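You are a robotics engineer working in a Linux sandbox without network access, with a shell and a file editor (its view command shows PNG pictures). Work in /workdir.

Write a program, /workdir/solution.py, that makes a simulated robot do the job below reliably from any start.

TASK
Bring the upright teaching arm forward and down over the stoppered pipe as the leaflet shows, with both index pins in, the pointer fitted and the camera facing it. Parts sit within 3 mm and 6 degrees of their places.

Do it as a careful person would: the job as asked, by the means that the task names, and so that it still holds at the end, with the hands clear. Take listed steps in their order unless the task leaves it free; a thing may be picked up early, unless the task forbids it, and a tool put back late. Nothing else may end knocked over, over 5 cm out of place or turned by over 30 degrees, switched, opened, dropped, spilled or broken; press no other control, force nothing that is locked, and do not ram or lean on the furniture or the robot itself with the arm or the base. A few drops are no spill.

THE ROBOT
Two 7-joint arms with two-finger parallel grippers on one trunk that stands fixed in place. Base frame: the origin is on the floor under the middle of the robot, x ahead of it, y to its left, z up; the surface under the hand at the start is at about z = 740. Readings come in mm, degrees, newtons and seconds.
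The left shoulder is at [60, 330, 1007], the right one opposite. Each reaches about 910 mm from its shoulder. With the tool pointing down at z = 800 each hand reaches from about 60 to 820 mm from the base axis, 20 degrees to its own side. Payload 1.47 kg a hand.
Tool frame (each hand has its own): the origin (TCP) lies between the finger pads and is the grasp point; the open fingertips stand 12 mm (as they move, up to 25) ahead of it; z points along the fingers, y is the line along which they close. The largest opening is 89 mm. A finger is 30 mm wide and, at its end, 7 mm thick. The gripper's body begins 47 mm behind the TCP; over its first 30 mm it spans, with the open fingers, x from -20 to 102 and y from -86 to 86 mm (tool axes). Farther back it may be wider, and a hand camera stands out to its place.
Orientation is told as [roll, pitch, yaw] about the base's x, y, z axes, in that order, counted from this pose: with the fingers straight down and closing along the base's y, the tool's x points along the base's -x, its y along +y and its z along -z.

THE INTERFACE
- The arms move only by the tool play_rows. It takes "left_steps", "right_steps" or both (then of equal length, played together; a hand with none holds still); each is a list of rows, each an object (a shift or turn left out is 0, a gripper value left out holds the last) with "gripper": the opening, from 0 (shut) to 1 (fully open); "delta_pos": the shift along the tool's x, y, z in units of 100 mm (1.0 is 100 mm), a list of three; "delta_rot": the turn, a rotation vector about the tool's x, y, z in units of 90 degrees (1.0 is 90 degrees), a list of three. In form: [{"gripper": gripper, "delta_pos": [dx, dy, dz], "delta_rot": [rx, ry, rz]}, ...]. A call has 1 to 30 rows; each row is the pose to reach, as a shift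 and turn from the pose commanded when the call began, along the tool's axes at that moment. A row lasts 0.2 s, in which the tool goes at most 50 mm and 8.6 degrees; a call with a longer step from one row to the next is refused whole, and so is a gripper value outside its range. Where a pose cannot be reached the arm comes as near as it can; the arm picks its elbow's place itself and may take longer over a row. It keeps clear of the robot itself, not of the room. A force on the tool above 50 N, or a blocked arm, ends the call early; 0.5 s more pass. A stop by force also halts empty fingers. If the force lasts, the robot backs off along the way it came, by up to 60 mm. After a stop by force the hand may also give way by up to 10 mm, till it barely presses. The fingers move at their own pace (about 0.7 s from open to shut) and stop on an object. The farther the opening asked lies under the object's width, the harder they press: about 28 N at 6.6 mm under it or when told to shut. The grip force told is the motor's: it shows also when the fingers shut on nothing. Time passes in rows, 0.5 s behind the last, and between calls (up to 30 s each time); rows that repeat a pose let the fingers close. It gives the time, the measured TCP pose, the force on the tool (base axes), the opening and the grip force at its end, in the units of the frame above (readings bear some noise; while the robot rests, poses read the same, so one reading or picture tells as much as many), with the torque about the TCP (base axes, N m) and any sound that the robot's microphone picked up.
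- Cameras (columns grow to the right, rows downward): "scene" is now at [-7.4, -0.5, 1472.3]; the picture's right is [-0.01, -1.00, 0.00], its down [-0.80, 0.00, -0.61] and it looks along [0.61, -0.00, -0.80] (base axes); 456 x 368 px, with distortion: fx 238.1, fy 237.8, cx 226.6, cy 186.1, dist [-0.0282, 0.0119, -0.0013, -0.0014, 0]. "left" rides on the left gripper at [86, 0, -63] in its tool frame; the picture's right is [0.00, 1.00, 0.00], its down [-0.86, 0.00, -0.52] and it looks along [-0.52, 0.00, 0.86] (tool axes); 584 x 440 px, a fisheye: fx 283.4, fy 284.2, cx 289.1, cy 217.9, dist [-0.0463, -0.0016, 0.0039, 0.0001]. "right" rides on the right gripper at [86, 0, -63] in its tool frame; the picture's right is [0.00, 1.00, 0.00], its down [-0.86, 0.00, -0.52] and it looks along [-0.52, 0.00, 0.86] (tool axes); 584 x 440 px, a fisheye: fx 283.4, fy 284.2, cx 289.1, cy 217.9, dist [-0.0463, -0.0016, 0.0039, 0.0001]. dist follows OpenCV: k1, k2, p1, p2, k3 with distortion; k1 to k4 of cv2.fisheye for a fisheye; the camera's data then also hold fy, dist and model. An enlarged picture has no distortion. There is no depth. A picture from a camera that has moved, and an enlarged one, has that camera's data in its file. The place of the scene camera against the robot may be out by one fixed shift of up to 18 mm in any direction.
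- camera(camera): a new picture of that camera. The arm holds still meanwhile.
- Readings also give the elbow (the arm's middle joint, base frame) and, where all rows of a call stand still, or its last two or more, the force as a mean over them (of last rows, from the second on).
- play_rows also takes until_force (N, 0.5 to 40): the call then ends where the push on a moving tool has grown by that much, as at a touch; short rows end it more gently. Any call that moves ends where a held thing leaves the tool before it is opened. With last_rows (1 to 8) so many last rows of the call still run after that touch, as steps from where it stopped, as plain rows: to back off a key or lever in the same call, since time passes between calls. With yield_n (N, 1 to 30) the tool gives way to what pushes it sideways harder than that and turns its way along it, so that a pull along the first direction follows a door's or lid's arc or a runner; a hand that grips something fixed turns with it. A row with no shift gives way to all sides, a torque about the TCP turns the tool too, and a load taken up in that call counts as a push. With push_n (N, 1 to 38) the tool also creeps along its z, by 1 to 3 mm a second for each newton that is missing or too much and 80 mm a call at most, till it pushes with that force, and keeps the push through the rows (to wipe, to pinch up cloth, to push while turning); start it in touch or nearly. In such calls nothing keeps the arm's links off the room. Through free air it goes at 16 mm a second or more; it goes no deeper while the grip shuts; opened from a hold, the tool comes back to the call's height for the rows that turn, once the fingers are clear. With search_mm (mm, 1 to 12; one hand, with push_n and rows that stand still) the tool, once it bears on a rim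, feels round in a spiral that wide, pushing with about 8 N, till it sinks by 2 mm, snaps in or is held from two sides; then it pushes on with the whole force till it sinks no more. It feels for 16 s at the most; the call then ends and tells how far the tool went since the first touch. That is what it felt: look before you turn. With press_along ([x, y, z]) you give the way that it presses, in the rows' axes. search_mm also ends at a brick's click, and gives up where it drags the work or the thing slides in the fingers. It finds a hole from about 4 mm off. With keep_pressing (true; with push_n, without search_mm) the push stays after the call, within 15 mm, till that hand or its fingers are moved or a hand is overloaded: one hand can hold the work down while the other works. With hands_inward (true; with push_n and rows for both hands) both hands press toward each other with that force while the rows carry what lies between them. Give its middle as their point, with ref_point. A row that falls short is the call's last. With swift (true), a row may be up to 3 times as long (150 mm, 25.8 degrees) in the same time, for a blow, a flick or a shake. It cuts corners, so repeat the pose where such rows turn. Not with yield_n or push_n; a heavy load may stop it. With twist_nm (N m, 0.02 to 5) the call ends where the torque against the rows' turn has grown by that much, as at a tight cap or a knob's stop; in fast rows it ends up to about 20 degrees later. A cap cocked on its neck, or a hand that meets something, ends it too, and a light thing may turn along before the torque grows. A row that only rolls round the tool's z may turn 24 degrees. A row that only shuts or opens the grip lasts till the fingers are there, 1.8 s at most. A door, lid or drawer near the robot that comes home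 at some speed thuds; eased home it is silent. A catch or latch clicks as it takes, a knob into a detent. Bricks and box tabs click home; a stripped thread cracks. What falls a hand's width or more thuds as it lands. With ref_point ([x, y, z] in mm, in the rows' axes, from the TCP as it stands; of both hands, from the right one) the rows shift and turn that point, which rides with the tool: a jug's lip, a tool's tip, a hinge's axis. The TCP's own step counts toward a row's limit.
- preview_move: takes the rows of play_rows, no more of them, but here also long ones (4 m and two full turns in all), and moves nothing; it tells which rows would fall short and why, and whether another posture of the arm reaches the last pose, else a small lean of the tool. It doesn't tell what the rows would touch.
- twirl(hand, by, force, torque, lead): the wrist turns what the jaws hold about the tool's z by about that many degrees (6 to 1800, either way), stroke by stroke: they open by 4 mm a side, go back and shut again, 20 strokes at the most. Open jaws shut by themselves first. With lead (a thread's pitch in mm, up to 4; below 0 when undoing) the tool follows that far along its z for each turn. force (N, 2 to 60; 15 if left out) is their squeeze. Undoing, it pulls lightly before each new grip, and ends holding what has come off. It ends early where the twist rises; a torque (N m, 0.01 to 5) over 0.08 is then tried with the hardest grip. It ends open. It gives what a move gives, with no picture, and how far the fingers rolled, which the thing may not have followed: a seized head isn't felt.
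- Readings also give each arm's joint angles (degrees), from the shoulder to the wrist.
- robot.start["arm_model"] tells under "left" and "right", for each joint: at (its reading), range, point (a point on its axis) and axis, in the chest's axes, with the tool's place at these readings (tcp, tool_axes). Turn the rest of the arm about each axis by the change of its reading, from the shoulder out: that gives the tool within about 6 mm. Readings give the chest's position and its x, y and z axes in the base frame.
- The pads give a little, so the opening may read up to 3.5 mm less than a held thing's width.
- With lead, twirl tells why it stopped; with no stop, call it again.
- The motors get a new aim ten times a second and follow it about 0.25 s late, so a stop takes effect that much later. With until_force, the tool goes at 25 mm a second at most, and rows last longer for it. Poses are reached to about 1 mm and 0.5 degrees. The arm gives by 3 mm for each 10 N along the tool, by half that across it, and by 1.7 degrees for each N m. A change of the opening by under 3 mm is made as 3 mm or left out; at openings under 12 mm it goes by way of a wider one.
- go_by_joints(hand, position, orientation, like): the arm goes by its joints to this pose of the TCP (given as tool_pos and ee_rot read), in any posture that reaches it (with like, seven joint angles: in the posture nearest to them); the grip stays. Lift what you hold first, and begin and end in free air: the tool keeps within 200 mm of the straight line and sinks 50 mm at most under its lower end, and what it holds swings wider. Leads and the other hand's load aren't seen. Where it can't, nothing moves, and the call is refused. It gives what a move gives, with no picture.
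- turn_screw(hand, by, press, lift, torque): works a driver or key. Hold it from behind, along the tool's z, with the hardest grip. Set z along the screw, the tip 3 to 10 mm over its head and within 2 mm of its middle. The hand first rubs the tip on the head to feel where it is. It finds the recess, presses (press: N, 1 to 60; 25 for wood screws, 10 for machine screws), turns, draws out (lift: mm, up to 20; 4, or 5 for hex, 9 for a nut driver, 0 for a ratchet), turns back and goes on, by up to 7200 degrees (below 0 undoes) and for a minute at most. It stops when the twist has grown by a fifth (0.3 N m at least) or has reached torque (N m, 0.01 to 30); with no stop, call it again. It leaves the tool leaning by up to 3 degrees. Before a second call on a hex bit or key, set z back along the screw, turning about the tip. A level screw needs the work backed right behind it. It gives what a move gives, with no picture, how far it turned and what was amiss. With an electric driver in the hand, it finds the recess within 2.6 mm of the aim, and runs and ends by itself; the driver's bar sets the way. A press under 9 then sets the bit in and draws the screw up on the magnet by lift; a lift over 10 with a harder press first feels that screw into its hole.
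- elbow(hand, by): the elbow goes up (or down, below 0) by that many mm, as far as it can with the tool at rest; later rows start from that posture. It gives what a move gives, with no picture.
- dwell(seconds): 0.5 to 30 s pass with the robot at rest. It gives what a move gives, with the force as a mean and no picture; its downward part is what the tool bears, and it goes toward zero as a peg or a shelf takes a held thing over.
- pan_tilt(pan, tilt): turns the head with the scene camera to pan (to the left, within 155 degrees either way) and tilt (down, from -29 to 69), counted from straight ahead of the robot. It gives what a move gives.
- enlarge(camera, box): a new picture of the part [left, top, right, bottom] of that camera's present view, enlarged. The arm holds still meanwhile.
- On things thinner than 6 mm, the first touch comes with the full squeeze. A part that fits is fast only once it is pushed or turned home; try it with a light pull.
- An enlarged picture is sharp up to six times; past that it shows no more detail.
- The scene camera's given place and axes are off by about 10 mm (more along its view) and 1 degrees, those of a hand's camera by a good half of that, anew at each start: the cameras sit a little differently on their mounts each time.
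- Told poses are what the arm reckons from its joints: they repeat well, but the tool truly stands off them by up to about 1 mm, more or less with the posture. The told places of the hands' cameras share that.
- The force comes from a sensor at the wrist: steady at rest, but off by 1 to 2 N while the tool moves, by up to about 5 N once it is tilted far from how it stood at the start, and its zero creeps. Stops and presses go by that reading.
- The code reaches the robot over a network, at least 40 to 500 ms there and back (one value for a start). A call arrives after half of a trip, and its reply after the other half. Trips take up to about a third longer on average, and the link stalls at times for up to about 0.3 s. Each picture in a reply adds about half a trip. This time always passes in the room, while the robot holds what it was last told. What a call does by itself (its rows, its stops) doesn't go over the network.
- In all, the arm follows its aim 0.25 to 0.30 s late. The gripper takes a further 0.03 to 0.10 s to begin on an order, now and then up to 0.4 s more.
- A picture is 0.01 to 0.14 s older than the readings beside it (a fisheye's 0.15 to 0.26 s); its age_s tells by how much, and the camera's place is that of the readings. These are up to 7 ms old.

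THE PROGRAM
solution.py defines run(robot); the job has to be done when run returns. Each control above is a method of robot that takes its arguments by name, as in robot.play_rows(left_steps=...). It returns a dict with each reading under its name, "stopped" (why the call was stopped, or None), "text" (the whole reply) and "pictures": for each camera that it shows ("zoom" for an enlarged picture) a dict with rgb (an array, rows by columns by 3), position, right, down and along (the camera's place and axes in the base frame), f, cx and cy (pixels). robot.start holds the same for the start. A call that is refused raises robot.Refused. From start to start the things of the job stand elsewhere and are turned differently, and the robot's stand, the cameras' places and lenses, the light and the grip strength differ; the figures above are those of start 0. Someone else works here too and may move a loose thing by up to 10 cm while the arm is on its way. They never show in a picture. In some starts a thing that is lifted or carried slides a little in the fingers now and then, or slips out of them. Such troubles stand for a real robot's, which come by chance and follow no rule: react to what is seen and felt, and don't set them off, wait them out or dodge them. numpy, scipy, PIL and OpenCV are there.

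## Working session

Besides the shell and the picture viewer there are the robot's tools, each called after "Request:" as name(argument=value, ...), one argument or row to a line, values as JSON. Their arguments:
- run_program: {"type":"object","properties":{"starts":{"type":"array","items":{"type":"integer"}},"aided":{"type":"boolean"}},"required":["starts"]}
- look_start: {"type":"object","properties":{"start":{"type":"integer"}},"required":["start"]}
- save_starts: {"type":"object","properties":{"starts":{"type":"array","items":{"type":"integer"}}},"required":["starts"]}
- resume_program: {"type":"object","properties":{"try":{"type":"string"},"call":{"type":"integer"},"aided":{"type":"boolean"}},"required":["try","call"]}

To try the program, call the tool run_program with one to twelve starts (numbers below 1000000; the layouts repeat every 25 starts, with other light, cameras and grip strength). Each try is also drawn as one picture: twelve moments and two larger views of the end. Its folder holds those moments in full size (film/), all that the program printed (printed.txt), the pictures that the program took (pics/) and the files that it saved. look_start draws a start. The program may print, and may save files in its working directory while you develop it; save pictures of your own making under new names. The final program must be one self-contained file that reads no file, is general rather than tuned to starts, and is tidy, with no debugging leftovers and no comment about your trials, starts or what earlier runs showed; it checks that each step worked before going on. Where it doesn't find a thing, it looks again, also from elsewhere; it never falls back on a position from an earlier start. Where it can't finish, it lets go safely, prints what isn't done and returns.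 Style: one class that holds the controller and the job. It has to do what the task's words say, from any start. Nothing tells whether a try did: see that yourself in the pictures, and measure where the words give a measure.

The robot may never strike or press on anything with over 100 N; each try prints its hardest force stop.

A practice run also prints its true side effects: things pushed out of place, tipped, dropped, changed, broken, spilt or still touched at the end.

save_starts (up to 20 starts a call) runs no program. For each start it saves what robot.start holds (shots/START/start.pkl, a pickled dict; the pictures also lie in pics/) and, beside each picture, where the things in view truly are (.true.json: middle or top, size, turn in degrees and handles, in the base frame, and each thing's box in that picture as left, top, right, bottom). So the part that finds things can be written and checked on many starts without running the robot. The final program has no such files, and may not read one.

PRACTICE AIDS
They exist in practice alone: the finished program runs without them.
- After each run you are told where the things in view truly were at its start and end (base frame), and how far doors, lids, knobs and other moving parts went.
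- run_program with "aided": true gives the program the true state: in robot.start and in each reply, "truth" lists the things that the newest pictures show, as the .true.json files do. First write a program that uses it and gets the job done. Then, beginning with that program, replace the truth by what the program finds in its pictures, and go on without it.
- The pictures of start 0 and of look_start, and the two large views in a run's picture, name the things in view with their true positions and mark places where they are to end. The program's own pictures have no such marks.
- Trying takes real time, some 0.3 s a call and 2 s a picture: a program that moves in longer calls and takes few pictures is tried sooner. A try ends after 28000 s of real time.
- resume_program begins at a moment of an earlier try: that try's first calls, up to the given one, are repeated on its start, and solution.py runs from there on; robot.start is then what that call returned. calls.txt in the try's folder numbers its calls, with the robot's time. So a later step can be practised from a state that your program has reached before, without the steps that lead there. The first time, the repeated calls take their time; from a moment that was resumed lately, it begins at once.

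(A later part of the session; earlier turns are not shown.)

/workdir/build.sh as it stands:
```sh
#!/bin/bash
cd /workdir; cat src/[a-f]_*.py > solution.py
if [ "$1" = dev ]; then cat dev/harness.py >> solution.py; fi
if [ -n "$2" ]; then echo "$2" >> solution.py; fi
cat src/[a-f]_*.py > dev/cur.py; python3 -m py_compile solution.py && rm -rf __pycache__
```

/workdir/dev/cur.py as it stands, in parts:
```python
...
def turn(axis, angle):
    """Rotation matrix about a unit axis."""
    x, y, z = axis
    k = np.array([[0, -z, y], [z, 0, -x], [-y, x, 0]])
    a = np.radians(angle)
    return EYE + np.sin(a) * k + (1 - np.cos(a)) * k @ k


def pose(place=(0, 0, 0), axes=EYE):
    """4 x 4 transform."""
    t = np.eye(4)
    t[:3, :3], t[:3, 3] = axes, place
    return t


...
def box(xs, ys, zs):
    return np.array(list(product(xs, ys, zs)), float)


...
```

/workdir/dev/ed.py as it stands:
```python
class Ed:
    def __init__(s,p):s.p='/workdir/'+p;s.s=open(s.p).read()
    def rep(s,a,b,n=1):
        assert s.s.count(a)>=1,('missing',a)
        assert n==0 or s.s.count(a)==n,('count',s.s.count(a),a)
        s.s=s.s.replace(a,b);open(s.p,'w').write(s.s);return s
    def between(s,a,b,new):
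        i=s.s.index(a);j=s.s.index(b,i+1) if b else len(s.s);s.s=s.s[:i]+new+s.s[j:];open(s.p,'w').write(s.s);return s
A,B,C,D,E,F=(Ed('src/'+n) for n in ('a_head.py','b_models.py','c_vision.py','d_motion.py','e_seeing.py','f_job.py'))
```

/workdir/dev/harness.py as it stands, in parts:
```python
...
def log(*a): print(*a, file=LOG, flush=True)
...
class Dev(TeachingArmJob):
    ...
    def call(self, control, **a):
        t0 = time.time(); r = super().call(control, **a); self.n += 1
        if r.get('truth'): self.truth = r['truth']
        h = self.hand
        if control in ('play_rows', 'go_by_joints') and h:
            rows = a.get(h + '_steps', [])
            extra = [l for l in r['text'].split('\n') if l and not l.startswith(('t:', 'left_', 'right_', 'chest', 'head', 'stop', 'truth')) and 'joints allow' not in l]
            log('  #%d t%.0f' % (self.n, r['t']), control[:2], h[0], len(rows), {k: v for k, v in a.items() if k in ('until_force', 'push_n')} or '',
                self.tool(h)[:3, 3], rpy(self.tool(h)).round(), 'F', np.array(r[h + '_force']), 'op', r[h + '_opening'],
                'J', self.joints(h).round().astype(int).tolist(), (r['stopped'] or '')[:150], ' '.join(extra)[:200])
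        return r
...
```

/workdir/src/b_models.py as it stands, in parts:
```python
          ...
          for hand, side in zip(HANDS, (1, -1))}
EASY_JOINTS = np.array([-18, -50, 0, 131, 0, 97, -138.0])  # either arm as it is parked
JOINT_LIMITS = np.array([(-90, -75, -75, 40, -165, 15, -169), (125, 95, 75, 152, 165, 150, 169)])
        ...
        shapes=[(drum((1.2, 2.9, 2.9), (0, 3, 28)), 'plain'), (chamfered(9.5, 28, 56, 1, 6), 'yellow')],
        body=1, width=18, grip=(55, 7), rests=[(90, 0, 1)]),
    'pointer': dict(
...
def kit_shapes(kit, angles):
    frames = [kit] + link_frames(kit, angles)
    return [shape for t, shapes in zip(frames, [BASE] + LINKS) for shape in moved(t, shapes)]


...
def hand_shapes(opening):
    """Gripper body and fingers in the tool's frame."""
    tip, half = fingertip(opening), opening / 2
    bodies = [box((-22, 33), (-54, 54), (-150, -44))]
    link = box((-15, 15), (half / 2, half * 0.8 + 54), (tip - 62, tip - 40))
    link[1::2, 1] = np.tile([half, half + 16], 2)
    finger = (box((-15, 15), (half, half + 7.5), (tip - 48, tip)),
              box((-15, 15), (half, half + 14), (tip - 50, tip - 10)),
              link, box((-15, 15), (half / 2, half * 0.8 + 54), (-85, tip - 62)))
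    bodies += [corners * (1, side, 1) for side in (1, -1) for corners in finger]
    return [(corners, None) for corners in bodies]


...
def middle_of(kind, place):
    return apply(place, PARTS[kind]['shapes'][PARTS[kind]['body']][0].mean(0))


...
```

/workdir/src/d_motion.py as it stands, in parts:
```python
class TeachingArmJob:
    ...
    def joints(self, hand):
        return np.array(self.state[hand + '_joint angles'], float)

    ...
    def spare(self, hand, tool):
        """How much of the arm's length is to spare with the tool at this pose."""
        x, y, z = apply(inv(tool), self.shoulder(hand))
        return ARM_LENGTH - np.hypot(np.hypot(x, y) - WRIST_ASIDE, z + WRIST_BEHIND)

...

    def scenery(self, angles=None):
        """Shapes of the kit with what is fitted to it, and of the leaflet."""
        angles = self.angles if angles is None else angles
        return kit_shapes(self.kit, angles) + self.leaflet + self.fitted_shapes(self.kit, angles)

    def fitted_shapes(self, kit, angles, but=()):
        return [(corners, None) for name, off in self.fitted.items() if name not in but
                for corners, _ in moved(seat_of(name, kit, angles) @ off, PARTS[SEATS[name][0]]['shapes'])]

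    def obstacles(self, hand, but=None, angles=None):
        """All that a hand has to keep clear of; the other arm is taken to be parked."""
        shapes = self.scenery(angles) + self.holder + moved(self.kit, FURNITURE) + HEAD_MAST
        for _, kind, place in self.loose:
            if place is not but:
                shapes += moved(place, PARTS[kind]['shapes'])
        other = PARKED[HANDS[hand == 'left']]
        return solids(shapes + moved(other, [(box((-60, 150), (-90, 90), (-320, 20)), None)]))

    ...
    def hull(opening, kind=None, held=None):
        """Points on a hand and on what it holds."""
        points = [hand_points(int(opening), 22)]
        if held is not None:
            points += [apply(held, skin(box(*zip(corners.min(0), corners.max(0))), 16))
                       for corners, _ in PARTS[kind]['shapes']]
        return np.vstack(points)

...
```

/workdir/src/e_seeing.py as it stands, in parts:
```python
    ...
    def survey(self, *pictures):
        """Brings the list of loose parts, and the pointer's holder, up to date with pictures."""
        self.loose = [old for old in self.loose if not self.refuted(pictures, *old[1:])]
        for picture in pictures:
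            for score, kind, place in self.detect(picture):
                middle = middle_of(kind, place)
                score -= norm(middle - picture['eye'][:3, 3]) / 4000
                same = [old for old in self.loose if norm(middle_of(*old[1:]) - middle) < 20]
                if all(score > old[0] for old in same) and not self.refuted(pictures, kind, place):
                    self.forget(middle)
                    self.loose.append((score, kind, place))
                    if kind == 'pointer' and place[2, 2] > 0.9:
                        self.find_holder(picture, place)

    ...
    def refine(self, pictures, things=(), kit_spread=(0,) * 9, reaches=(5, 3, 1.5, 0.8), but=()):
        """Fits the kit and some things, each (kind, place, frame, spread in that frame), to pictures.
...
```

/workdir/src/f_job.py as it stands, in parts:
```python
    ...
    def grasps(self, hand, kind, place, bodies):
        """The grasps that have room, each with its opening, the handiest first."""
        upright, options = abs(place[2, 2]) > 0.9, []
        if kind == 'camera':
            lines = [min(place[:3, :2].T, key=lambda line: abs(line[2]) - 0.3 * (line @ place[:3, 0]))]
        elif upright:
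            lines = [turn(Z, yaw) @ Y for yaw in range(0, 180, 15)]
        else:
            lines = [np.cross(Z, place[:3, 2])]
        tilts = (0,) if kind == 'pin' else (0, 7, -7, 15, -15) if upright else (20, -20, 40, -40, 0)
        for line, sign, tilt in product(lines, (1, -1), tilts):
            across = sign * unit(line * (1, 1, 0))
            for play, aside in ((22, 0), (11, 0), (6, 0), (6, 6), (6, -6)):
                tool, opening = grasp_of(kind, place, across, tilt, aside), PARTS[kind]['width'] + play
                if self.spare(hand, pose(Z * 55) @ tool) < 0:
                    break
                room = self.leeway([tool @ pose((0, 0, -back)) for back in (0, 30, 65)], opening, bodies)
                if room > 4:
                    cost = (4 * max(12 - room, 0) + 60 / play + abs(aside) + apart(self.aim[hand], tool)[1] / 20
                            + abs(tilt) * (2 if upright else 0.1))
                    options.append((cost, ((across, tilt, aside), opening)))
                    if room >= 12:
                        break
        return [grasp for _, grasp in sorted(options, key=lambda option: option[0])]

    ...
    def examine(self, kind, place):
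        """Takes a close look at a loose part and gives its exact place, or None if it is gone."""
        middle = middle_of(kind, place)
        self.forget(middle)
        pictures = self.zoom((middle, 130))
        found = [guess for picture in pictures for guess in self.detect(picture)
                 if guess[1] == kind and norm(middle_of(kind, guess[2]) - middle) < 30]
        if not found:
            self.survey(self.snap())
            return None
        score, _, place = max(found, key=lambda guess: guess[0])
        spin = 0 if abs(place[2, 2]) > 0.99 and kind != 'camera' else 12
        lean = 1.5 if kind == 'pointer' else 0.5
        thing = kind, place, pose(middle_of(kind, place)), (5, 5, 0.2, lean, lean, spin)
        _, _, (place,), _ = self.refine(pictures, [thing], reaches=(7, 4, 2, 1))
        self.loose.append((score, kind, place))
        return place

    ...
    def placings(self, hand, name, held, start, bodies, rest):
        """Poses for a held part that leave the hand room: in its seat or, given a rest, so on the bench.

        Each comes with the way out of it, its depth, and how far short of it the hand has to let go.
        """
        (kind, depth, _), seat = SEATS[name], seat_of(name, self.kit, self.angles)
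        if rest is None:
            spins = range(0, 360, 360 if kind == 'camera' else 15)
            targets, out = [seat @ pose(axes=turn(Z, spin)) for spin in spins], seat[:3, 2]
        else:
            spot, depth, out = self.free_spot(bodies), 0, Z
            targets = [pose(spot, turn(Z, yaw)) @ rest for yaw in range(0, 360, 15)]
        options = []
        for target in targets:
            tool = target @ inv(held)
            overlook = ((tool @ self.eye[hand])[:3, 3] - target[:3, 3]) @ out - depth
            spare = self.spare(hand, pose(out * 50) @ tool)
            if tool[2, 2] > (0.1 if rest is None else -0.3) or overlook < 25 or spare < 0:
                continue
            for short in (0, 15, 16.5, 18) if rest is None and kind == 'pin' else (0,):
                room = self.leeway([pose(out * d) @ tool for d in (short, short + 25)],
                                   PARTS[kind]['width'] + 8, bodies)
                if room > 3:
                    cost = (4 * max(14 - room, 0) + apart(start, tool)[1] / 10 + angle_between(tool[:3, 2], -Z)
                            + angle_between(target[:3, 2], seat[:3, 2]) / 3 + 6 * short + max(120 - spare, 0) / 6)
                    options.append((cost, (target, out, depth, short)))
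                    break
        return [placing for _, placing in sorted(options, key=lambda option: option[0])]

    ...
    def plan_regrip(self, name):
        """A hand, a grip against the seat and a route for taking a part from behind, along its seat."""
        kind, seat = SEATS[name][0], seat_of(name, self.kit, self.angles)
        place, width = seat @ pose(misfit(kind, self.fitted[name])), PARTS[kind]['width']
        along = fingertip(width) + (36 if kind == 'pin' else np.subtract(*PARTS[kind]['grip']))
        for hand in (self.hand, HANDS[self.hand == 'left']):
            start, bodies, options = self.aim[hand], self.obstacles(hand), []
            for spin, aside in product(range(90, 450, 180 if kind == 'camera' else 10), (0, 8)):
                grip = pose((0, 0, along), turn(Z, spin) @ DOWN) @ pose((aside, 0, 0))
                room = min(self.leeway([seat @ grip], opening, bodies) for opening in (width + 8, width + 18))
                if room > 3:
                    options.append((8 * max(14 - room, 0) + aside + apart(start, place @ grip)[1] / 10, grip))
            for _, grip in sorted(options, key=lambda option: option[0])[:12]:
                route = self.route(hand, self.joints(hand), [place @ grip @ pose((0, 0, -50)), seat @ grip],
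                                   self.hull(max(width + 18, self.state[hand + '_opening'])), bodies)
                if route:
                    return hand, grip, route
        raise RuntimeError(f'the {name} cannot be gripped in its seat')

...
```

View /workdir/m.png

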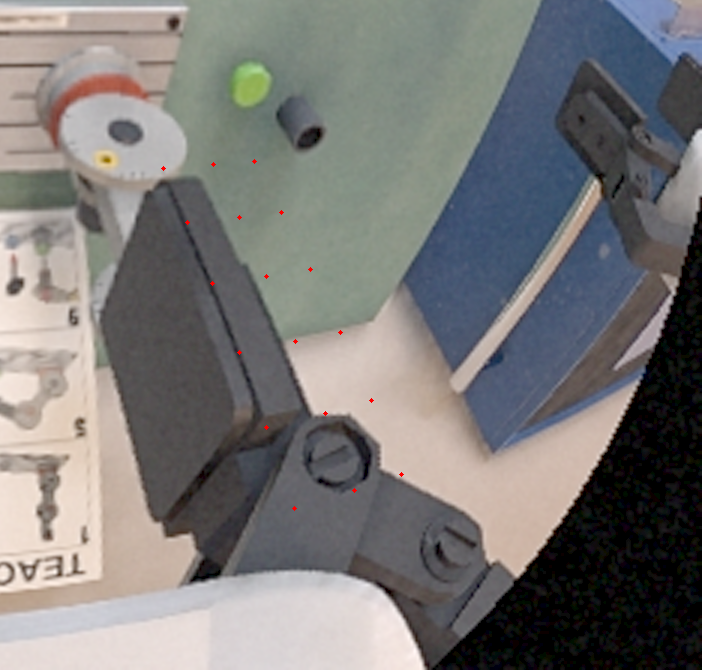

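```bash
cd /workdir; export OMP_NUM_THREADS=1; python3 - <<'X'
exec(open('dev/ed.py').read())
B.rep("box((-15, 15), (half, half + 14), (tip - 50, tip - 10))","box((-10, 10), (half, half + 14), (tip - 50, tip - 10))")
B.rep("[-18, -50, 0, 131, 0, 97, -138.0]","[-18, -46, 0, 127, 0, 98, -138.0]")
F.rep("((22, 0), (11, 0), (6, 0), (6, 6), (6, -6))","((22, 0), (11, 0), (6, 0), (6, 5), (6, -5), (6, 8), (6, -8))")
X
./build.sh dev; python3 dev/sim.py 0 3 | sed 's/nolook l 70 nolook l 250/NL/'
```

```text
0/0 10s cpu2 n197 pipe:l0 stop:l-7t shou:l0 elbo:l0 short16.5 poin:r0 came:l40 down came:r0 | OK 
1/0 8s cpu1 n189 pipe:l0 stop:l0 shou:l0 elbo:l0 short16.5 poin:r0 came:r-20 down came:r0 | OK 
2/0 7s cpu1 n186 pipe:l0 stop:l7 shou:l0 elbo:l0 short16.5 poin:r0 came:r-20 down came:r0 | OK 
3/0 6s cpu0 n170 pipe:l0 stop:l7 shou:l0 elbo:l0 short16.5 poin:r0 came:r0 | OK 
4/0 9s cpu2 n203 pipe:l0 stop:l0 shou:l0 elbo:l0 short16.5 poin:r0 came:r0 down came:r-20 down came:r0 | OK 
5/0 7s cpu1 n168 pipe:l0 stop:l-7 shou:l0 elbo:l0 short16.5 poin:r0 came:r7 | OK 
6/0 7s cpu1 n200 pipe:l0 stop:l0 shou:l0 elbo:l0 short16.5 poin:r0 came:r0 down came:r-20 down came:r0 | OK 
7/0 7s cpu1 n180 pipe:l0 stop:l7 shou:l0 elbo:l0 short16.5 poin:r0 came:r-20at down came:r0 | OK 
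8/0 7s cpu1 n186 pipe:l0 stop:l0 shou:l0 elbo:l0 short16.5 poin:r0 came:r-20 down came:r0 | OK 
9/0 10s cpu2 n203 pipe:l0 stop:l-7 shou:l0 elbo:l0 short16.5 poin:r0 came:r0 down came:r40 down came:r0 | OK 
10/0 7s cpu1 n190 pipe:l0 stop:l0 shou:l0 elbo:l0 short16.5 poin:r0 came:r-20 down came:r0 | OK 
11/0 6s cpu0 n178 pipe:l0 stop:l0 shou:l0at elbo:l0 short16.5 poin:r0 came:r0 | OK 
0/3 9s cpu2 n202 pipe:l0 stop:l0 shou:l0t elbo:l0t short16.5 poin:r0 came:r0 down came:r-20 down came:r0 | OK 
1/3 7s cpu1 n186 pipe:l0 stop:l0 shou:l0 elbo:l0 short16.5 poin:r0 came:r-20 down came:r0 | OK 
2/3 6s cpu1 n181 pipe:l0 stop:l7 shou:l0 elbo:l0 short16.5 poin:r0 came:r40 down came:r0 | OK 
3/3 6s cpu1 n168 pipe:l7 stop:l7 shou:l0 elbo:l0 short16.5 poin:r0 came:r0 | OK 
4/3 8s cpu2 n187 pipe:l0 stop:l0 shou:l0 elbo:l0 short16.5 poin:r0 came:r-20at down came:r0 | OK 
5/3 5s cpu1 n105 pipe:l0 stop:l7 shou:l0 elbow pin:none | Giving up: the pin lies out of reach. Not done: elbow pin, pointer, camera. 
6/3 7s cpu1 n194 pipe:l0 stop:l0 shou:l0 elbo:l0 short16.5 poin:r0 came:r-20 down came:r0 | OK 
7/3 6s cpu0 n176 pipe:l0 stop:l7 shou:l0 elbo:l0 short16.5 poin:r0 came:r40 down came:r0 | OK 
8/3 7s cpu1 n189 pipe:l0 stop:l0 shou:l0 elbo:l0 short16.5 poin:r0 came:r-20 down came:r0 | OK 
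9/3 9s cpu2 n188 pipe:l0 stop:l-7 shou:l0 elbo:l0 short16.5 poin:r0 came:r-20at down came:r0 | OK 
10/3 6s cpu0 n190 pipe:l0 stop:l0 shou:l0 elbo:l0 short16.5 poin:r0 came:r-20 down came:r0 | OK 
11/3 6s cpu0 n175 pipe:l0 stop:l0 shou:l0 elbo:l0 short16.5 poin:r0 came:r0 | OK 
```

```bash
cd /workdir; python3 - <<'X'
exec(open('dev/ed.py').read())
H=Ed('dev/harness.py')
H.rep("(r['stopped'] or '')[:150]","('dJ%.0f' % abs(self.joints(h) - a['like']).max() if 'like' in a else ''), (r['stopped'] or '')[:150]")
H.rep("        t0 = time.time(); r = super().call(control, **a); self.n += 1\n","""        try: r = super().call(control, **a); self.n += 1
        except self.robot.Refused as e: log('  REFUSED', control, str(a)[:200], e); self.n += 1; raise
""")
X
./build.sh dev; cat dev/lg.sh
```

```text
#!/bin/bash
# lg.sh RUN FROM TO : log between STEP patterns, compact
f=$(ls /workdir/runs/$1*/log.txt | head -1)
awk -v a="$2" -v b="$3" 'index($0,a){on=1} b!="" && on && index($0,b){exit} on' $f | sed -E 's/ +/ /g; s/\[ /[/g; s/ J \[[^]]*\]//; s/array//g; s/stopped in row ([0-9]+) \([a-z ]+\): the force on the tool changed.*/TOUCH\1/; s/.until_force.: /uf/' | cut -c1-${4:-190}
```

Request:
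run_program(
  starts=[9],
  aided=true,
)

```text
start 9: the program ran to its end; ended at 312 s after 194 calls; force stops 0; side effects: none; picture: runs/020_start9/film.png
truly, at the start (base frame, mm): index pin middle [443.0, -35.0, 748.0], turned -111.0 degrees; index pin middle [460.0, 37.0, 748.0], turned -62.0 degrees; practice pipe middle [617.0, 221.0, 758.0], turned -75.0 degrees; pipe stopper middle [674.0, 174.0, 748.0], turned 9.0 degrees; mast camera middle [678.0, -274.0, 752.0], turned 43.0 degrees; teach pointer middle [524.0, -294.0, 797.0], turned -68.0 degrees; teaching wrist middle [627.0, 60.0, 1039.0], turned to -0.0 degrees (shut -10.0, open 95.0); teaching forearm middle [657.0, 60.0, 973.0], turned to -0.0 degrees (shut -10.0, open 95.0); teaching upper arm middle [628.0, 60.0, 896.0], turned to -0.0 degrees (shut -10.0, open 55.0); yellow hose plug middle [468.0, -609.0, 747.0], turned 90.0 degrees; green hose plug middle [510.0, -585.0, 747.0], turned 90.0 degrees; blue hose plug middle [552.0, -609.0, 747.0], turned 90.0 degrees; red hose plug middle [594.0, -585.0, 747.0], turned 90.0 degrees
truly, at the end (base frame, mm): index pin middle [615.0, -39.0, 893.0], turned -89.0 degrees; index pin middle [600.0, 41.0, 845.0], turned -90.0 degrees; practice pipe middle [623.0, -104.0, 770.0], turned -61.0 degrees; pipe stopper middle [623.0, -104.0, 788.0], turned 8.0 degrees; mast camera middle [678.0, -274.0, 752.0], turned 43.0 degrees; teach pointer middle [524.0, -294.0, 797.0], turned -68.0 degrees
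truly, parts that move: teaching wrist turns from -10 (shut) to 95 (open) degrees: -0 at the start, -0 to 70.4 on the way, 70.4 at the end; teaching forearm turns from -10 (shut) to 95 (open) degrees: -0 at the start, -0 to 69.7 on the way, 69.7 at the end; teaching upper arm turns from -10 (shut) to 55 (open) degrees: -0 at the start, -0 to 40.1 on the way, 40.1 at the end
Trying again: the elbow pin cannot be gripped in its seat.
Trying again: the elbow pin cannot be gripped in its seat.
Trying again: the elbow pin cannot be gripped in its seat.
Trying again: the elbow pin cannot be gripped in its seat.
Trying again: the elbow pin cannot be gripped in its seat.
Giving up: the elbow pin cannot be gripped in its seat. Not done: elbow pin, pointer, camera.
real 138s, robot 312s, 194 calls
```

```bash
cd /workdir; grep -o "dJ[0-9]*" runs/020*/log.txt | sort | uniq -c | sort -k2.3n | tr '\n' ' '; head -4 runs/020*/log.txt | cut -c1-200; grep -vE "^  #" runs/020*/log.txt | sed -E 's/ +/ /g; s/array//g' | cut -c1-230; dev/lg.sh 020 "elbow pin call" "" | tail -32 | head -22
```

```text
      1 dJ5       4 dJ3      14 dJ2      18 dJ0      29 dJ1 STEP prepare call 0
  #1 t2 go l 0  [ 279.7  400.5 1129.7] [ 0. -0. 60.] F [-0.3  0.   0.4] op 88.8 J [-16, -46, -1, 127, -1, 98, -137] dJ2  
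  #2 t8 go r 0  [ 280.1 -399.9 1129.5] [  0.  -0. -60.] F [ 0.1 -0.1  0.2] op 88.8 J [-16, -46, -1, 127, -1, 98, -137] dJ2  
rough kit [619.7  92.1 740.    0.    0.    0.9] leaflet [ 130. -162.    0.    0.    0.   -3.]
STEP prepare call 0
rough kit [619.7 92.1 740. 0. 0. 0.9] leaflet [ 130. -162. 0. 0. 0. -3.]
kit [623.69 60.78 740.3 0. 0. -0.13] mounts [-4.68 -3.71 1.6 0.21 0.03 0.44] [-8.75 3.48 8.24 0.32 -0.3 -0.2 ]
 loose 0.69 pointer [ 525.2 -292.6 838.3] [0. 0. 1.]
 loose 0.71 pin [431.6 -30.7 748.5] [ 1. -0.3 0. ]
 loose 0.70 pin [448.8 30.4 748.5] [-0.9 -0.5 0. ]
 loose 0.74 camera [ 696.2 -256.1 751.3] [0.7 0.7 0. ]
 loose 0.66 pipe [619.2 220.3 758.4] [0. 0. 1.]
 loose 0.75 stopper [675.5 175.4 752.8] [0. 0. 1.]
STEP install pipe call 41
 pick pipe ('left', (([ 1., -0., -0.]), 0, 0), 53) 0.5s
 fit0 examine [44] ['pipe', ([-0.3, 2.2, 0. , -0.3, -0.1, 0. ])] share [82.8 0. ]
 examine pipe (([617.9, 222.1, 758.5]), ([-0., 0., 1.]), ([ 0., 1., -0.])) TRUE [([617.0, 221.0, 758.0], -75.0, 0)]
 fit1 sight [55] ['pipe', ([ 0.4, 1. , -0.5, 0. , -0.7, -0.5])] kit [1.5 0.2 0.3] [0. 0. 0.] share [92.9 93.7]
 fit2 sight [55] ['pipe', ([ 0.3, 1. , -0.4, 0.1, -0.7, -0.2])] kit [1.5 0.2 0.3] [0. 0. 0.] share [91. 93.7]
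 fit3 sight [57] ['pipe', ([ 0.1, 0. , -0.1, -0. , -0. , -0.3])] kit [1.4 0.2 0.2] [0. 0. 0.] share [89.1 97.8]
 fit4 sight [57] ['pipe', ([ 0.1, 0. , -0.1, -0.1, -0. , -0.1])] kit [1.4 0.2 0.2] [0. 0. 0.] share [89.1 97.8]
 fit5 inspect [64] ['pipe', ([ 1.6, 0.7, 0.2, -0.7, -0.3, -0. ])] kit [1.4 0.2 0.6] [0. 0. 0.] share [93.4 98.2]
 inspect pipe (([0.2, 0.7, 0.6]), ([-0.3, 0.7])) TRUE [([623.0, -105.0, 770.0], -61.0, 0)] [-0.0, -0.0, -0.0]
STEP install stopper call 64
 pick stopper ('left', (([ 1. , 0.3, -0. ]), -7, 0), 54) 1.6s
 fit6 examine [72] ['stopper', ([ 0.2, -0.6, -0. , 0. , -0. , 0. ])] share [90.2 0. ]
 examine stopper (([675.4, 175.7, 748.8]), ([-0., -0., 1.]), ([-0., 1., 0.])) TRUE [([674.0, 174.0, 748.0], 9.0, 0)]
 fit7 sight [85] ['stopper', ([-0.4, 0.6, -0. , -0. , -1.5, -0.1])] ['pipe', ([ 0.4, 2.1, -0.1, 0. , 0. , 0. ])] kit [ 0.3 0.8 -1.1] [0. 0. 0.] share [71.1 93.1 96.3]
 fit8 sight [85] ['stopper', ([-0.3, 0.6, -0.2, -0.1, -0.9, -0. ])] ['pipe', ([ 0.4, 2.1, -0.1, 0. , 0. , 0. ])] kit [ 0.3 0.8 -1.1] [0. 0. 0.] share [69.7 93.1 96.3]
 fit9 sight [87] ['stopper', ([-0.5, 0. , 0.9, 0. , -2.7, -0. ])] ['pipe', ([1.5, 0.8, 0.1, 0. , 0. , 0. ])] kit [1.3 0.2 0.1] [0. 0. 0.] share [67.5 89.2 94.4]
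 fit10 sight [87] ['stopper', ([ 0. , 0. , 0. , -0. , -0.3, 0. ])] ['pipe', ([1.5, 0.8, 0.1, 0. , 0. , 0. ])] kit [1.3 0.2 0.1] [0. 0. 0.] share [69.9 89.4 94.4]
 fit11 inspect [94] ['stopper', ([ 1.1, 0.4, -0.6, -0.6, 0.1, -0. ])] kit [ 1.5 -0.2 0.3] [0. 0. 0.] share [90.4 94.7]
 inspect stopper (([-0.4, 0.7, -0.5]), ([0.1, 0.6])) TRUE [([623.0, -104.0, 788.0], 8.0, 0)] [-0.0, -0.0, -0.0]
STEP swing 0 call 94
 fit12 measure [111, 112, 113, 114] kit [-1.8 0.2 -0.1] [39. 0.2 -0.1] share [77.4] TRUE [39.0, 0.1, 0.0]
STEP swing 1 call 114
 fit13 measure [125, 126, 127, 128] kit [-1.6 -0.3 -0.3] [39.7 69.3 0.1] share [73.] TRUE [39.7, 69.1, 0.2]
STEP swing 2 call 128
 fit14 measure [139, 140, 141, 142] kit [-1.6 -0.2 -0.6] [40. 69.7 70.6] share [78.4] TRUE [40.0, 69.7, 70.4]
STEP true_up call 142
STEP install shoulder pin call 142
 pick shoulder pin ('left', (([-0.5, 0.9, -0. ]), 0, 0), 40) 0.2s
 fit15 examine [147] ['pin', ([ 0.4, 0.2, 0. , 0. , -0. , -2.2])] share [81.3 0. ]
 examine pin (([460.7, 38.1, 748.6]), ([-0.9, -0.5, -0. ]), ([-0., -0., 1.])) TRUE [([443.0, -35.0, 748.0], -111.0, 90), ([460.0, 37.0, 748.0], -62.0, 90)]
 fit16 sight [154] ['pin', ([-0.4, 0.7, -0.1, -0.5, -0.9, 0.8])] kit [0.3 0.8 0.9] [40. 69.7 70.6] share [67.8 92.1]
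 fit17 sight [154] ['pin', ([-0.3, 0.7, -0.2, -0.5, -0.6, 0.5])] kit [0.3 0.8 0.9] [40. 69.7 70.6] share [71.2 92.1]
 fit18 sight [156] ['pin', ([-0.1, 0.1, 0.1, -0.3, -0.5, 0.2])] kit [0.4 0.4 0.8] [40. 69.7 70.6] share [69.4 90.4]
 fit19 sight [156] ['pin', ([-0. , 0.1, -0. , -0.2, -0.3, 0.1])] kit [0.4 0.4 0.8] [40. 69.7 70.6] share [67.7 90.4]
 fit20 inspect [164] ['pin', ([-0.1, 0.3, -0.2, 0.3, -1.2, -2.3])] kit [0.5 0.7 1. ] [40. 69.7 70.6] share [89.6 88.3]
 inspect shoulder pin (([-0.9, -1. , 0.7]), ([-1.2, -0.3])) TRUE [([443.0, -35.0, 748.0], -111.0, 90), ([600.0, 41.0, 845.0], -90.0, 92)] [40.0, 69.7, 70.4]
STEP install elbow pin call 164
 pick elbow pin ('left', (([-0.3, -1. , 0. ]), 0, 0), 40) 0.2s
 fit21 examine [168] ['pin', ([1.4, 0.3, 0. , 0. , 0. , 0.3])] share [40.4 0. ]
 examine pin (([443.7, -33. , 748.5]), ([-1. , 0.3, 0. ]), ([ 0., -0., 1.])) TRUE [([443.0, -35.0, 748.0], -111.0, 90), ([600.0, 41.0, 845.0], -90.0, 92)]
 pick elbow pin ('left', (([ 0.3, 1. , -0. ]), 0, 0), 40) 0.2s
 fit22 examine [171] ['pin', ([ 0.4, -0. , 0. , -0. , -0. , -6.3])] share [82.4 0. ]
 examine pin (([444.8, -34.6, 748.6]), ([-0.9, 0.4, -0. ]), ([-0., 0., 1.])) TRUE [([443.0, -35.0, 748.0], -111.0, 90), ([600.0, 41.0, 845.0], -90.0, 92)]
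 fit23 sight [178] ['pin', ([ 0.1, 0.5, -0.3, -0.3, -0.9, 0.5])] kit [1.3 0.6 1.3] [40. 69.8 70.2] share [70.7 78.3]
 fit24 sight [178] ['pin', ([-0. , 0.5, -0.2, -0.4, -0.8, 0.5])] kit [1.3 0.6 1.3] [40. 69.8 70.2] share [69. 78.2]
 fit25 sight [180] ['pin', ([-0.3, 0.1, 0.3, 0.1, -0.6, 0.1])] kit [0.9 0.8 0.9] [40.1 69.8 70.2] share [72.6 77.9]
 fit26 sight [180] ['pin', ([-0. , 0.1, 0. , 0.2, -0.3, 0. ])] kit [0.9 0.7 0.9] [40.1 69.8 70.2] share [70. 77.9]
 fit27 inspect [187] ['pin', ([-0.2, -0.2, 2.5, 4.8, 2.3, -9.4])] kit [0.7 0.7 0.7] [40.1 69.7 70.2] share [87.3 80.5]
 inspect elbow pin (([ 1.8, -3.8, 21.3]), ([ 1.9, -4.9])) TRUE [([615.0, -39.0, 893.0], -89.0, 99), ([600.0, 41.0, 845.0], -90.0, 92)] [40.1, 69.7, 70.4]
>>> Trying again: the elbow pin cannot be gripped in its seat.
 fit28 inspect [188] ['pin', ([-0.2, 0. , -1.4, -0. , -0.1, -2.4])] kit [0.9 0.5 0.8] [40.1 69.6 70.1] share [79.6 81.2]
 inspect elbow pin (([ 2.1, -4.3, 20.8]), ([ 1.5, -4.9])) TRUE [([615.0, -39.0, 893.0], -89.0, 99), ([600.0, 41.0, 845.0], -90.0, 92)] [40.1, 69.7, 70.4]
>>> Trying again: the elbow pin cannot be gripped in its seat.
 fit29 inspect [189] ['pin', ([-0.2, -0. , -1.3, -0.1, -0.6, 1.9])] kit [0.9 0.5 0.7] [40.1 69.6 70.1] share [65.4 83. ]
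 fit30 inspect [189] ['pin', ([-0. , -0.2, 2.6, 2.3, 0.1, 0.2])] kit [0.9 0.5 0.7] [40.1 69.6 70.1] share [26.3 83.3]
 fit31 inspect [189] ['pin', ([-0.1, -0. , -0.4, 0.3, -0.9, -0.9])] kit [0.9 0.5 0.8] [40.1 69.7 70.1] share [23.7 83.3]
 fit32 inspect [189] ['pin', ([-0.1, -0. , -0.4, 0.5, -0.5, -5.6])] kit [0.9 0.5 0.8] [40.1 69.7 70.1] share [25. 83.2]
 fit33 inspect [189] ['pin', ([ 0. , -0.1, 0.9, 1. , -0.1, -8. ])] kit [0.9 0.5 0.7] [40.1 69.6 70.1] share [35.6 83.2]
 fit34 inspect [189] ['pin', ([-0.1, -0. , 1.2, 4.4, 1.6, 0.9])] kit [0.9 0.5 0.7] [40. 69.6 70.1] share [82.8 83.1]
 inspect elbow pin (([ 1.7, -3.5, 22. ]), ([ 1.6, -4.4])) TRUE [([615.0, -39.0, 893.0], -89.0, 99), ([600.0, 41.0, 845.0], -90.0, 92)] [40.1, 69.7, 70.4]
>>> Trying again: the elbow pin cannot be gripped in its seat.
 fit35 inspect [190] ['pin', ([-0.3, -0. , -1.5, -0. , -0.1, -0.8])] kit [0.8 0.5 0.7] [40.1 69.7 70.1] share [81.1 82.8]
 inspect elbow pin (([ 1.9, -4. , 21.4]), ([ 1.4, -4.4])) TRUE [([615.0, -39.0, 893.0], -89.0, 99), ([600.0, 41.0, 845.0], -90.0, 92)] [40.1, 69.7, 70.4]
>>> Trying again: the elbow pin cannot be gripped in its seat.
 fit36 inspect [191] ['pin', ([-0.2, -0. , -1.4, 0.1, -0.4, 1. ])] kit [0.8 0.5 0.8] [40.1 69.7 70.2] share [69.2 83. ]
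 fit37 inspect [191] ['pin', ([-0. , -0.1, 1.8, 1.8, -0.1, -2.4])] kit [0.8 0.5 0.8] [40.1 69.7 70.2] share [20.5 83. ]
 fit38 inspect [191] ['pin', ([-0. , 0. , -0.4, 0.4, -1.1, 1. ])] kit [0.8 0.5 0.8] [40.1 69.7 70.2] share [23.7 83.3]
 fit39 inspect [191] ['pin', ([-0. , -0.1, 0.8, 1.8, 0.3, -5.3])] kit [0.8 0.5 0.8] [40.1 69.7 70.2] share [27.9 83.7]
 fit40 inspect [191] ['pin', ([-0. , -0. , 0.2, 0.7, -0.2, -9.2])] kit [0.8 0.5 0.8] [40.1 69.7 70.2] share [25. 83.6]
 fit41 inspect [191] ['pin', ([-0.1, -0. , 1.3, 4.3, 1.5, -0.5])] kit [0.8 0.5 0.8] [40.1 69.7 70.2] share [84.2 83.8]
 inspect elbow pin (([ 1.6, -3.5, 22. ]), ([ 1.5, -4.3])) TRUE [([615.0, -39.0, 893.0], -89.0, 99), ([600.0, 41.0, 845.0], -90.0, 92)] [40.1, 69.7, 70.4]
>>> Trying again: the elbow pin cannot be gripped in its seat.
 fit42 inspect [192] ['pin', ([-0.3, -0. , -1.4, -0.1, -0.1, -0.1])] kit [0.8 0.5 0.7] [40.1 69.6 70.1] share [81.1 82.5]
 inspect elbow pin (([ 1.9, -3.9, 21.4]), ([ 1.4, -4.2])) TRUE [([615.0, -39.0, 893.0], -89.0, 99), ([600.0, 41.0, 845.0], -90.0, 92)] [40.1, 69.7, 70.4]
>>> Giving up: the elbow pin cannot be gripped in its seat. Not done: elbow pin, pointer, camera.
 #185 t301 pl l 4 [570.9 -34.5 916.1] [-10. 1. 0.] F [-0.5 0. -0.1] op 27.5 
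 #186 t303 pl l 3 [541. -35. 916.1] [-10. 1. 0.] F [-0.2 0.6 0. ] op 27.5 
 fit27 inspect [187] ['pin', ([-0.2, -0.2, 2.5, 4.8, 2.3, -9.4])] kit [0.7 0.7 0.7] [40.1 69.7 70.2] share [87.3 80.5]
 inspect elbow pin (([1.8, -3.8, 21.3]), ([1.9, -4.9])) TRUE [([615.0, -39.0, 893.0], -89.0, 99), ([600.0, 41.0, 845.0], -90.0, 92)] [40.1, 69.7, 70.4]
>>> Trying again: the elbow pin cannot be gripped in its seat.
 fit28 inspect [188] ['pin', ([-0.2, 0. , -1.4, -0. , -0.1, -2.4])] kit [0.9 0.5 0.8] [40.1 69.6 70.1] share [79.6 81.2]
 inspect elbow pin (([2.1, -4.3, 20.8]), ([1.5, -4.9])) TRUE [([615.0, -39.0, 893.0], -89.0, 99), ([600.0, 41.0, 845.0], -90.0, 92)] [40.1, 69.7, 70.4]
>>> Trying again: the elbow pin cannot be gripped in its seat.
 fit29 inspect [189] ['pin', ([-0.2, -0. , -1.3, -0.1, -0.6, 1.9])] kit [0.9 0.5 0.7] [40.1 69.6 70.1] share [65.4 83. ]
 fit30 inspect [189] ['pin', ([-0. , -0.2, 2.6, 2.3, 0.1, 0.2])] kit [0.9 0.5 0.7] [40.1 69.6 70.1] share [26.3 83.3]
 fit31 inspect [189] ['pin', ([-0.1, -0. , -0.4, 0.3, -0.9, -0.9])] kit [0.9 0.5 0.8] [40.1 69.7 70.1] share [23.7 83.3]
 fit32 inspect [189] ['pin', ([-0.1, -0. , -0.4, 0.5, -0.5, -5.6])] kit [0.9 0.5 0.8] [40.1 69.7 70.1] share [25. 83.2]
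 fit33 inspect [189] ['pin', ([0. , -0.1, 0.9, 1. , -0.1, -8. ])] kit [0.9 0.5 0.7] [40.1 69.6 70.1] share [35.6 83.2]
 fit34 inspect [189] ['pin', ([-0.1, -0. , 1.2, 4.4, 1.6, 0.9])] kit [0.9 0.5 0.7] [40. 69.6 70.1] share [82.8 83.1]
 inspect elbow pin (([1.7, -3.5, 22. ]), ([1.6, -4.4])) TRUE [([615.0, -39.0, 893.0], -89.0, 99), ([600.0, 41.0, 845.0], -90.0, 92)] [40.1, 69.7, 70.4]
>>> Trying again: the elbow pin cannot be gripped in its seat.
 fit35 inspect [190] ['pin', ([-0.3, -0. , -1.5, -0. , -0.1, -0.8])] kit [0.8 0.5 0.7] [40.1 69.7 70.1] share [81.1 82.8]
 inspect elbow pin (([1.9, -4. , 21.4]), ([1.4, -4.4])) TRUE [([615.0, -39.0, 893.0], -89.0, 99), ([600.0, 41.0, 845.0], -90.0, 92)] [40.1, 69.7, 70.4]
>>> Trying again: the elbow pin cannot be gripped in its seat.
 fit36 inspect [191] ['pin', ([-0.2, -0. , -1.4, 0.1, -0.4, 1. ])] kit [0.8 0.5 0.8] [40.1 69.7 70.2] share [69.2 83. ]
 fit37 inspect [191] ['pin', ([-0. , -0.1, 1.8, 1.8, -0.1, -2.4])] kit [0.8 0.5 0.8] [40.1 69.7 70.2] share [20.5 83. ]
 fit38 inspect [191] ['pin', ([-0. , 0. , -0.4, 0.4, -1.1, 1. ])] kit [0.8 0.5 0.8] [40.1 69.7 70.2] share [23.7 83.3]
```

```bash
cd /workdir; dev/lg.sh 020 "fit26 sight" "fit27" | cut -c1-130; python3 - <<'X'
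exec(open('dev/ed.py').read())
B.rep("grip=(55, 7)","grip=(59, 7)")
F.rep("(6, 5), (6, -5), (6, 8), (6, -8))","(6, 4), (6, -4), (6, 8), (6, -8))")
F.rep('''                if self.spare(hand, pose(Z * 55) @ tool) < 0:
                    break
''','''                if self.spare(hand, pose(Z * 55) @ tool) < 0 or abs(middle_of(kind, inv(tool) @ place)[0]) > 22:
                    continue
''')
F.rep("(0, 15, 16.5, 18) if","(0, 11, 12.5, 14.5, 17) if")
D.rep('''    def scenery(self, angles=None):
        """Shapes of the kit with what is fitted to it, and of the leaflet."""
        angles = self.angles if angles is None else angles
        return kit_shapes(self.kit, angles) + self.leaflet + self.fitted_shapes(self.kit, angles)
''','''    def scenery(self, angles=None, but=()):
        """Shapes of the kit with what is fitted to it, and of the leaflet."""
        angles = self.angles if angles is None else angles
        return kit_shapes(self.kit, angles) + self.leaflet + self.fitted_shapes(self.kit, angles, but)
''')
D.rep('''        """All that a hand has to keep clear of; the other arm is taken to be parked."""
        shapes = self.scenery(angles) + self.holder''','''        """All that a hand has to keep clear of, but for a loose part's place or a fitted part's name."""
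        shapes = self.scenery(angles, [but] if isinstance(but, str) else ()) + self.holder''')
F.rep("start, bodies, options = self.aim[hand], self.obstacles(hand), []","start, bodies, options = self.aim[hand], self.obstacles(hand, name), []")
F.rep("self.hull(max(width + 18, self.state[hand + '_opening'])), bodies)","self.hull(max(width + 18, self.state[hand + '_opening'])), self.obstacles(hand))")
F.between("        spin = 0 if abs(place[2, 2])","        self.loose.append((score, kind, place))",'''        spin = 0 if abs(place[2, 2]) > 0.99 and kind != 'camera' else 10
        lean, frame, fits = 1.5 if kind == 'pointer' else 0.5, pose(middle_of(kind, place)), []
        for yaw in {0, -spin, spin}:
            guess = frame @ pose(axes=turn(Z, yaw)) @ inv(frame) @ place
            thing = kind, guess, frame, (5, 5, 0.2, lean, lean, spin)
            fits.append(self.refine(pictures, [thing], reaches=(7, 4, 2, 1))[2:])
        (place,), _ = max(fits, key=lambda fit: fit[1][0])
''')
X
cat > dev/sm.sh <<'E'
#!/bin/bash
# sm.sh RUN [FROM] [TO]: compact summary (no moves, last fit of each picture set only)
f=$(ls /workdir/runs/$1*/log.txt | head -1)
awk -v a="${2:-STEP}" -v b="$3" 'index($0,a){on=1} b!="" && on && index($0,b){exit} on' $f | grep -vE "^  #.*(op [0-9.]+ J \[[^]]*\] (dJ[0-9]+)? *$)" | sed -E 's/ +/ /g; s/\[ /[/g; s/ J \[[^]]*\]//; s/array//g; s/[()]//g; s/\.0\b//g; s/stopped in row ([0-9]+) [a-z ]+: the force on the tool changed.*/TOUCH\1/; s/.until_force.: /uf/; s/, / /g; s/\.( |\])/\1/g; s/-0( |\])/0\1/g' | awk '{k=$2 $3} /^ fit/{ if (k!=pk && p!="") print p; p=$0; pk=k; next} {if(p!="")print p; p=""; pk=""; print} END{if(p!="")print p}' | cut -c1-${4:-170}
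E
chmod +x dev/sm.sh; ./build.sh dev "RESUME=('020',164)"
```

```text
 fit26 sight [180] ['pin', ([-0. , 0.1, 0. , 0.2, -0.3, 0. ])] kit [0.9 0.7 0.9] [40.1 69.8 70.2] share [70. 77.9]
 #181 t294 pl l 2 [572. -35.1 916.1] [-10. 1. 0.] F [-0.6 0.2 -0.1] op 18.9 
 #182 t296 pl l 5 [578.5 -34.9 915.9] [-10. 1. 0.] F [-0.3 0. -0.2] op 18.9 
 #183 t299 pl l 10 {uf4} [591. -35.1 915.9] [-10. 1. 0.] F [-0.2 0.5 -0.1] op 18.9 
 #184 t300 pl l 1 [591. -35.1 915.9] [-10. 1. 0.] F [-0.1 0.6 0. ] op 27.5 
 #185 t301 pl l 4 [570.9 -34.5 916.1] [-10. 1. 0.] F [-0.5 0. -0.1] op 27.5 
 #186 t303 pl l 3 [541. -35. 916.1] [-10. 1. 0.] F [-0.2 0.6 0. ] op 27.5 
```

Request:
resume_program(
  try="020_start9",
  call=164,
  aided=true,
)

```text
start 9: the program ran to its end; ended at 803 s after 307 calls; force stops 0; side effects: none; picture: runs/021_start9/film.png
truly, at the start (base frame, mm): index pin middle [443.0, -35.0, 748.0], turned -111.0 degrees; index pin middle [460.0, 37.0, 748.0], turned -62.0 degrees; practice pipe middle [617.0, 221.0, 758.0], turned -75.0 degrees; pipe stopper middle [674.0, 174.0, 748.0], turned 9.0 degrees; mast camera middle [678.0, -274.0, 752.0], turned 43.0 degrees; teach pointer middle [524.0, -294.0, 797.0], turned -68.0 degrees; teaching wrist middle [627.0, 60.0, 1039.0], turned to -0.0 degrees (shut -10.0, open 95.0); teaching forearm middle [657.0, 60.0, 973.0], turned to -0.0 degrees (shut -10.0, open 95.0); teaching upper arm middle [628.0, 60.0, 896.0], turned to -0.0 degrees (shut -10.0, open 55.0); yellow hose plug middle [468.0, -609.0, 747.0], turned 90.0 degrees; green hose plug middle [510.0, -585.0, 747.0], turned 90.0 degrees; blue hose plug middle [552.0, -609.0, 747.0], turned 90.0 degrees; red hose plug middle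 [594.0, -585.0, 747.0], turned 90.0 degrees
truly, at the end (base frame, mm): index pin middle [634.0, -42.0, 891.0], turned 93.0 degrees; index pin middle [600.0, 41.0, 845.0], turned -94.0 degrees; practice pipe middle [623.0, -104.0, 770.0], turned -61.0 degrees; pipe stopper middle [623.0, -104.0, 788.0], turned 8.0 degrees; mast camera middle [668.0, -154.0, 787.0], turned -90.0 degrees; teach pointer middle [623.0, -104.0, 849.0], turned -10.0 degrees
truly, parts that move: teaching wrist turns from -10 (shut) to 95 (open) degrees: -0 at the start, -0 to 70.4 on the way, 69.4 at the end; teaching forearm turns from -10 (shut) to 95 (open) degrees: -0 at the start, -0 to 72.2 on the way, 72.1 at the end; teaching upper arm turns from -10 (shut) to 55 (open) degrees: -0 at the start, -0 to 42.4 on the way, 42.4 at the end
Trying again: the elbow pin did not go in.
Trying again: the elbow pin did not go in.
Trying again: the elbow pin did not go in.
The elbow pin is not in its seat.
Trying again: the fingers missed the pin.
Trying again: the pointer did not go in.
Trying again: the pointer did not go in.
Trying again: the pointer did not go in.
The teaching arm is set up.
real 229s, robot 803s, 471 calls
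```

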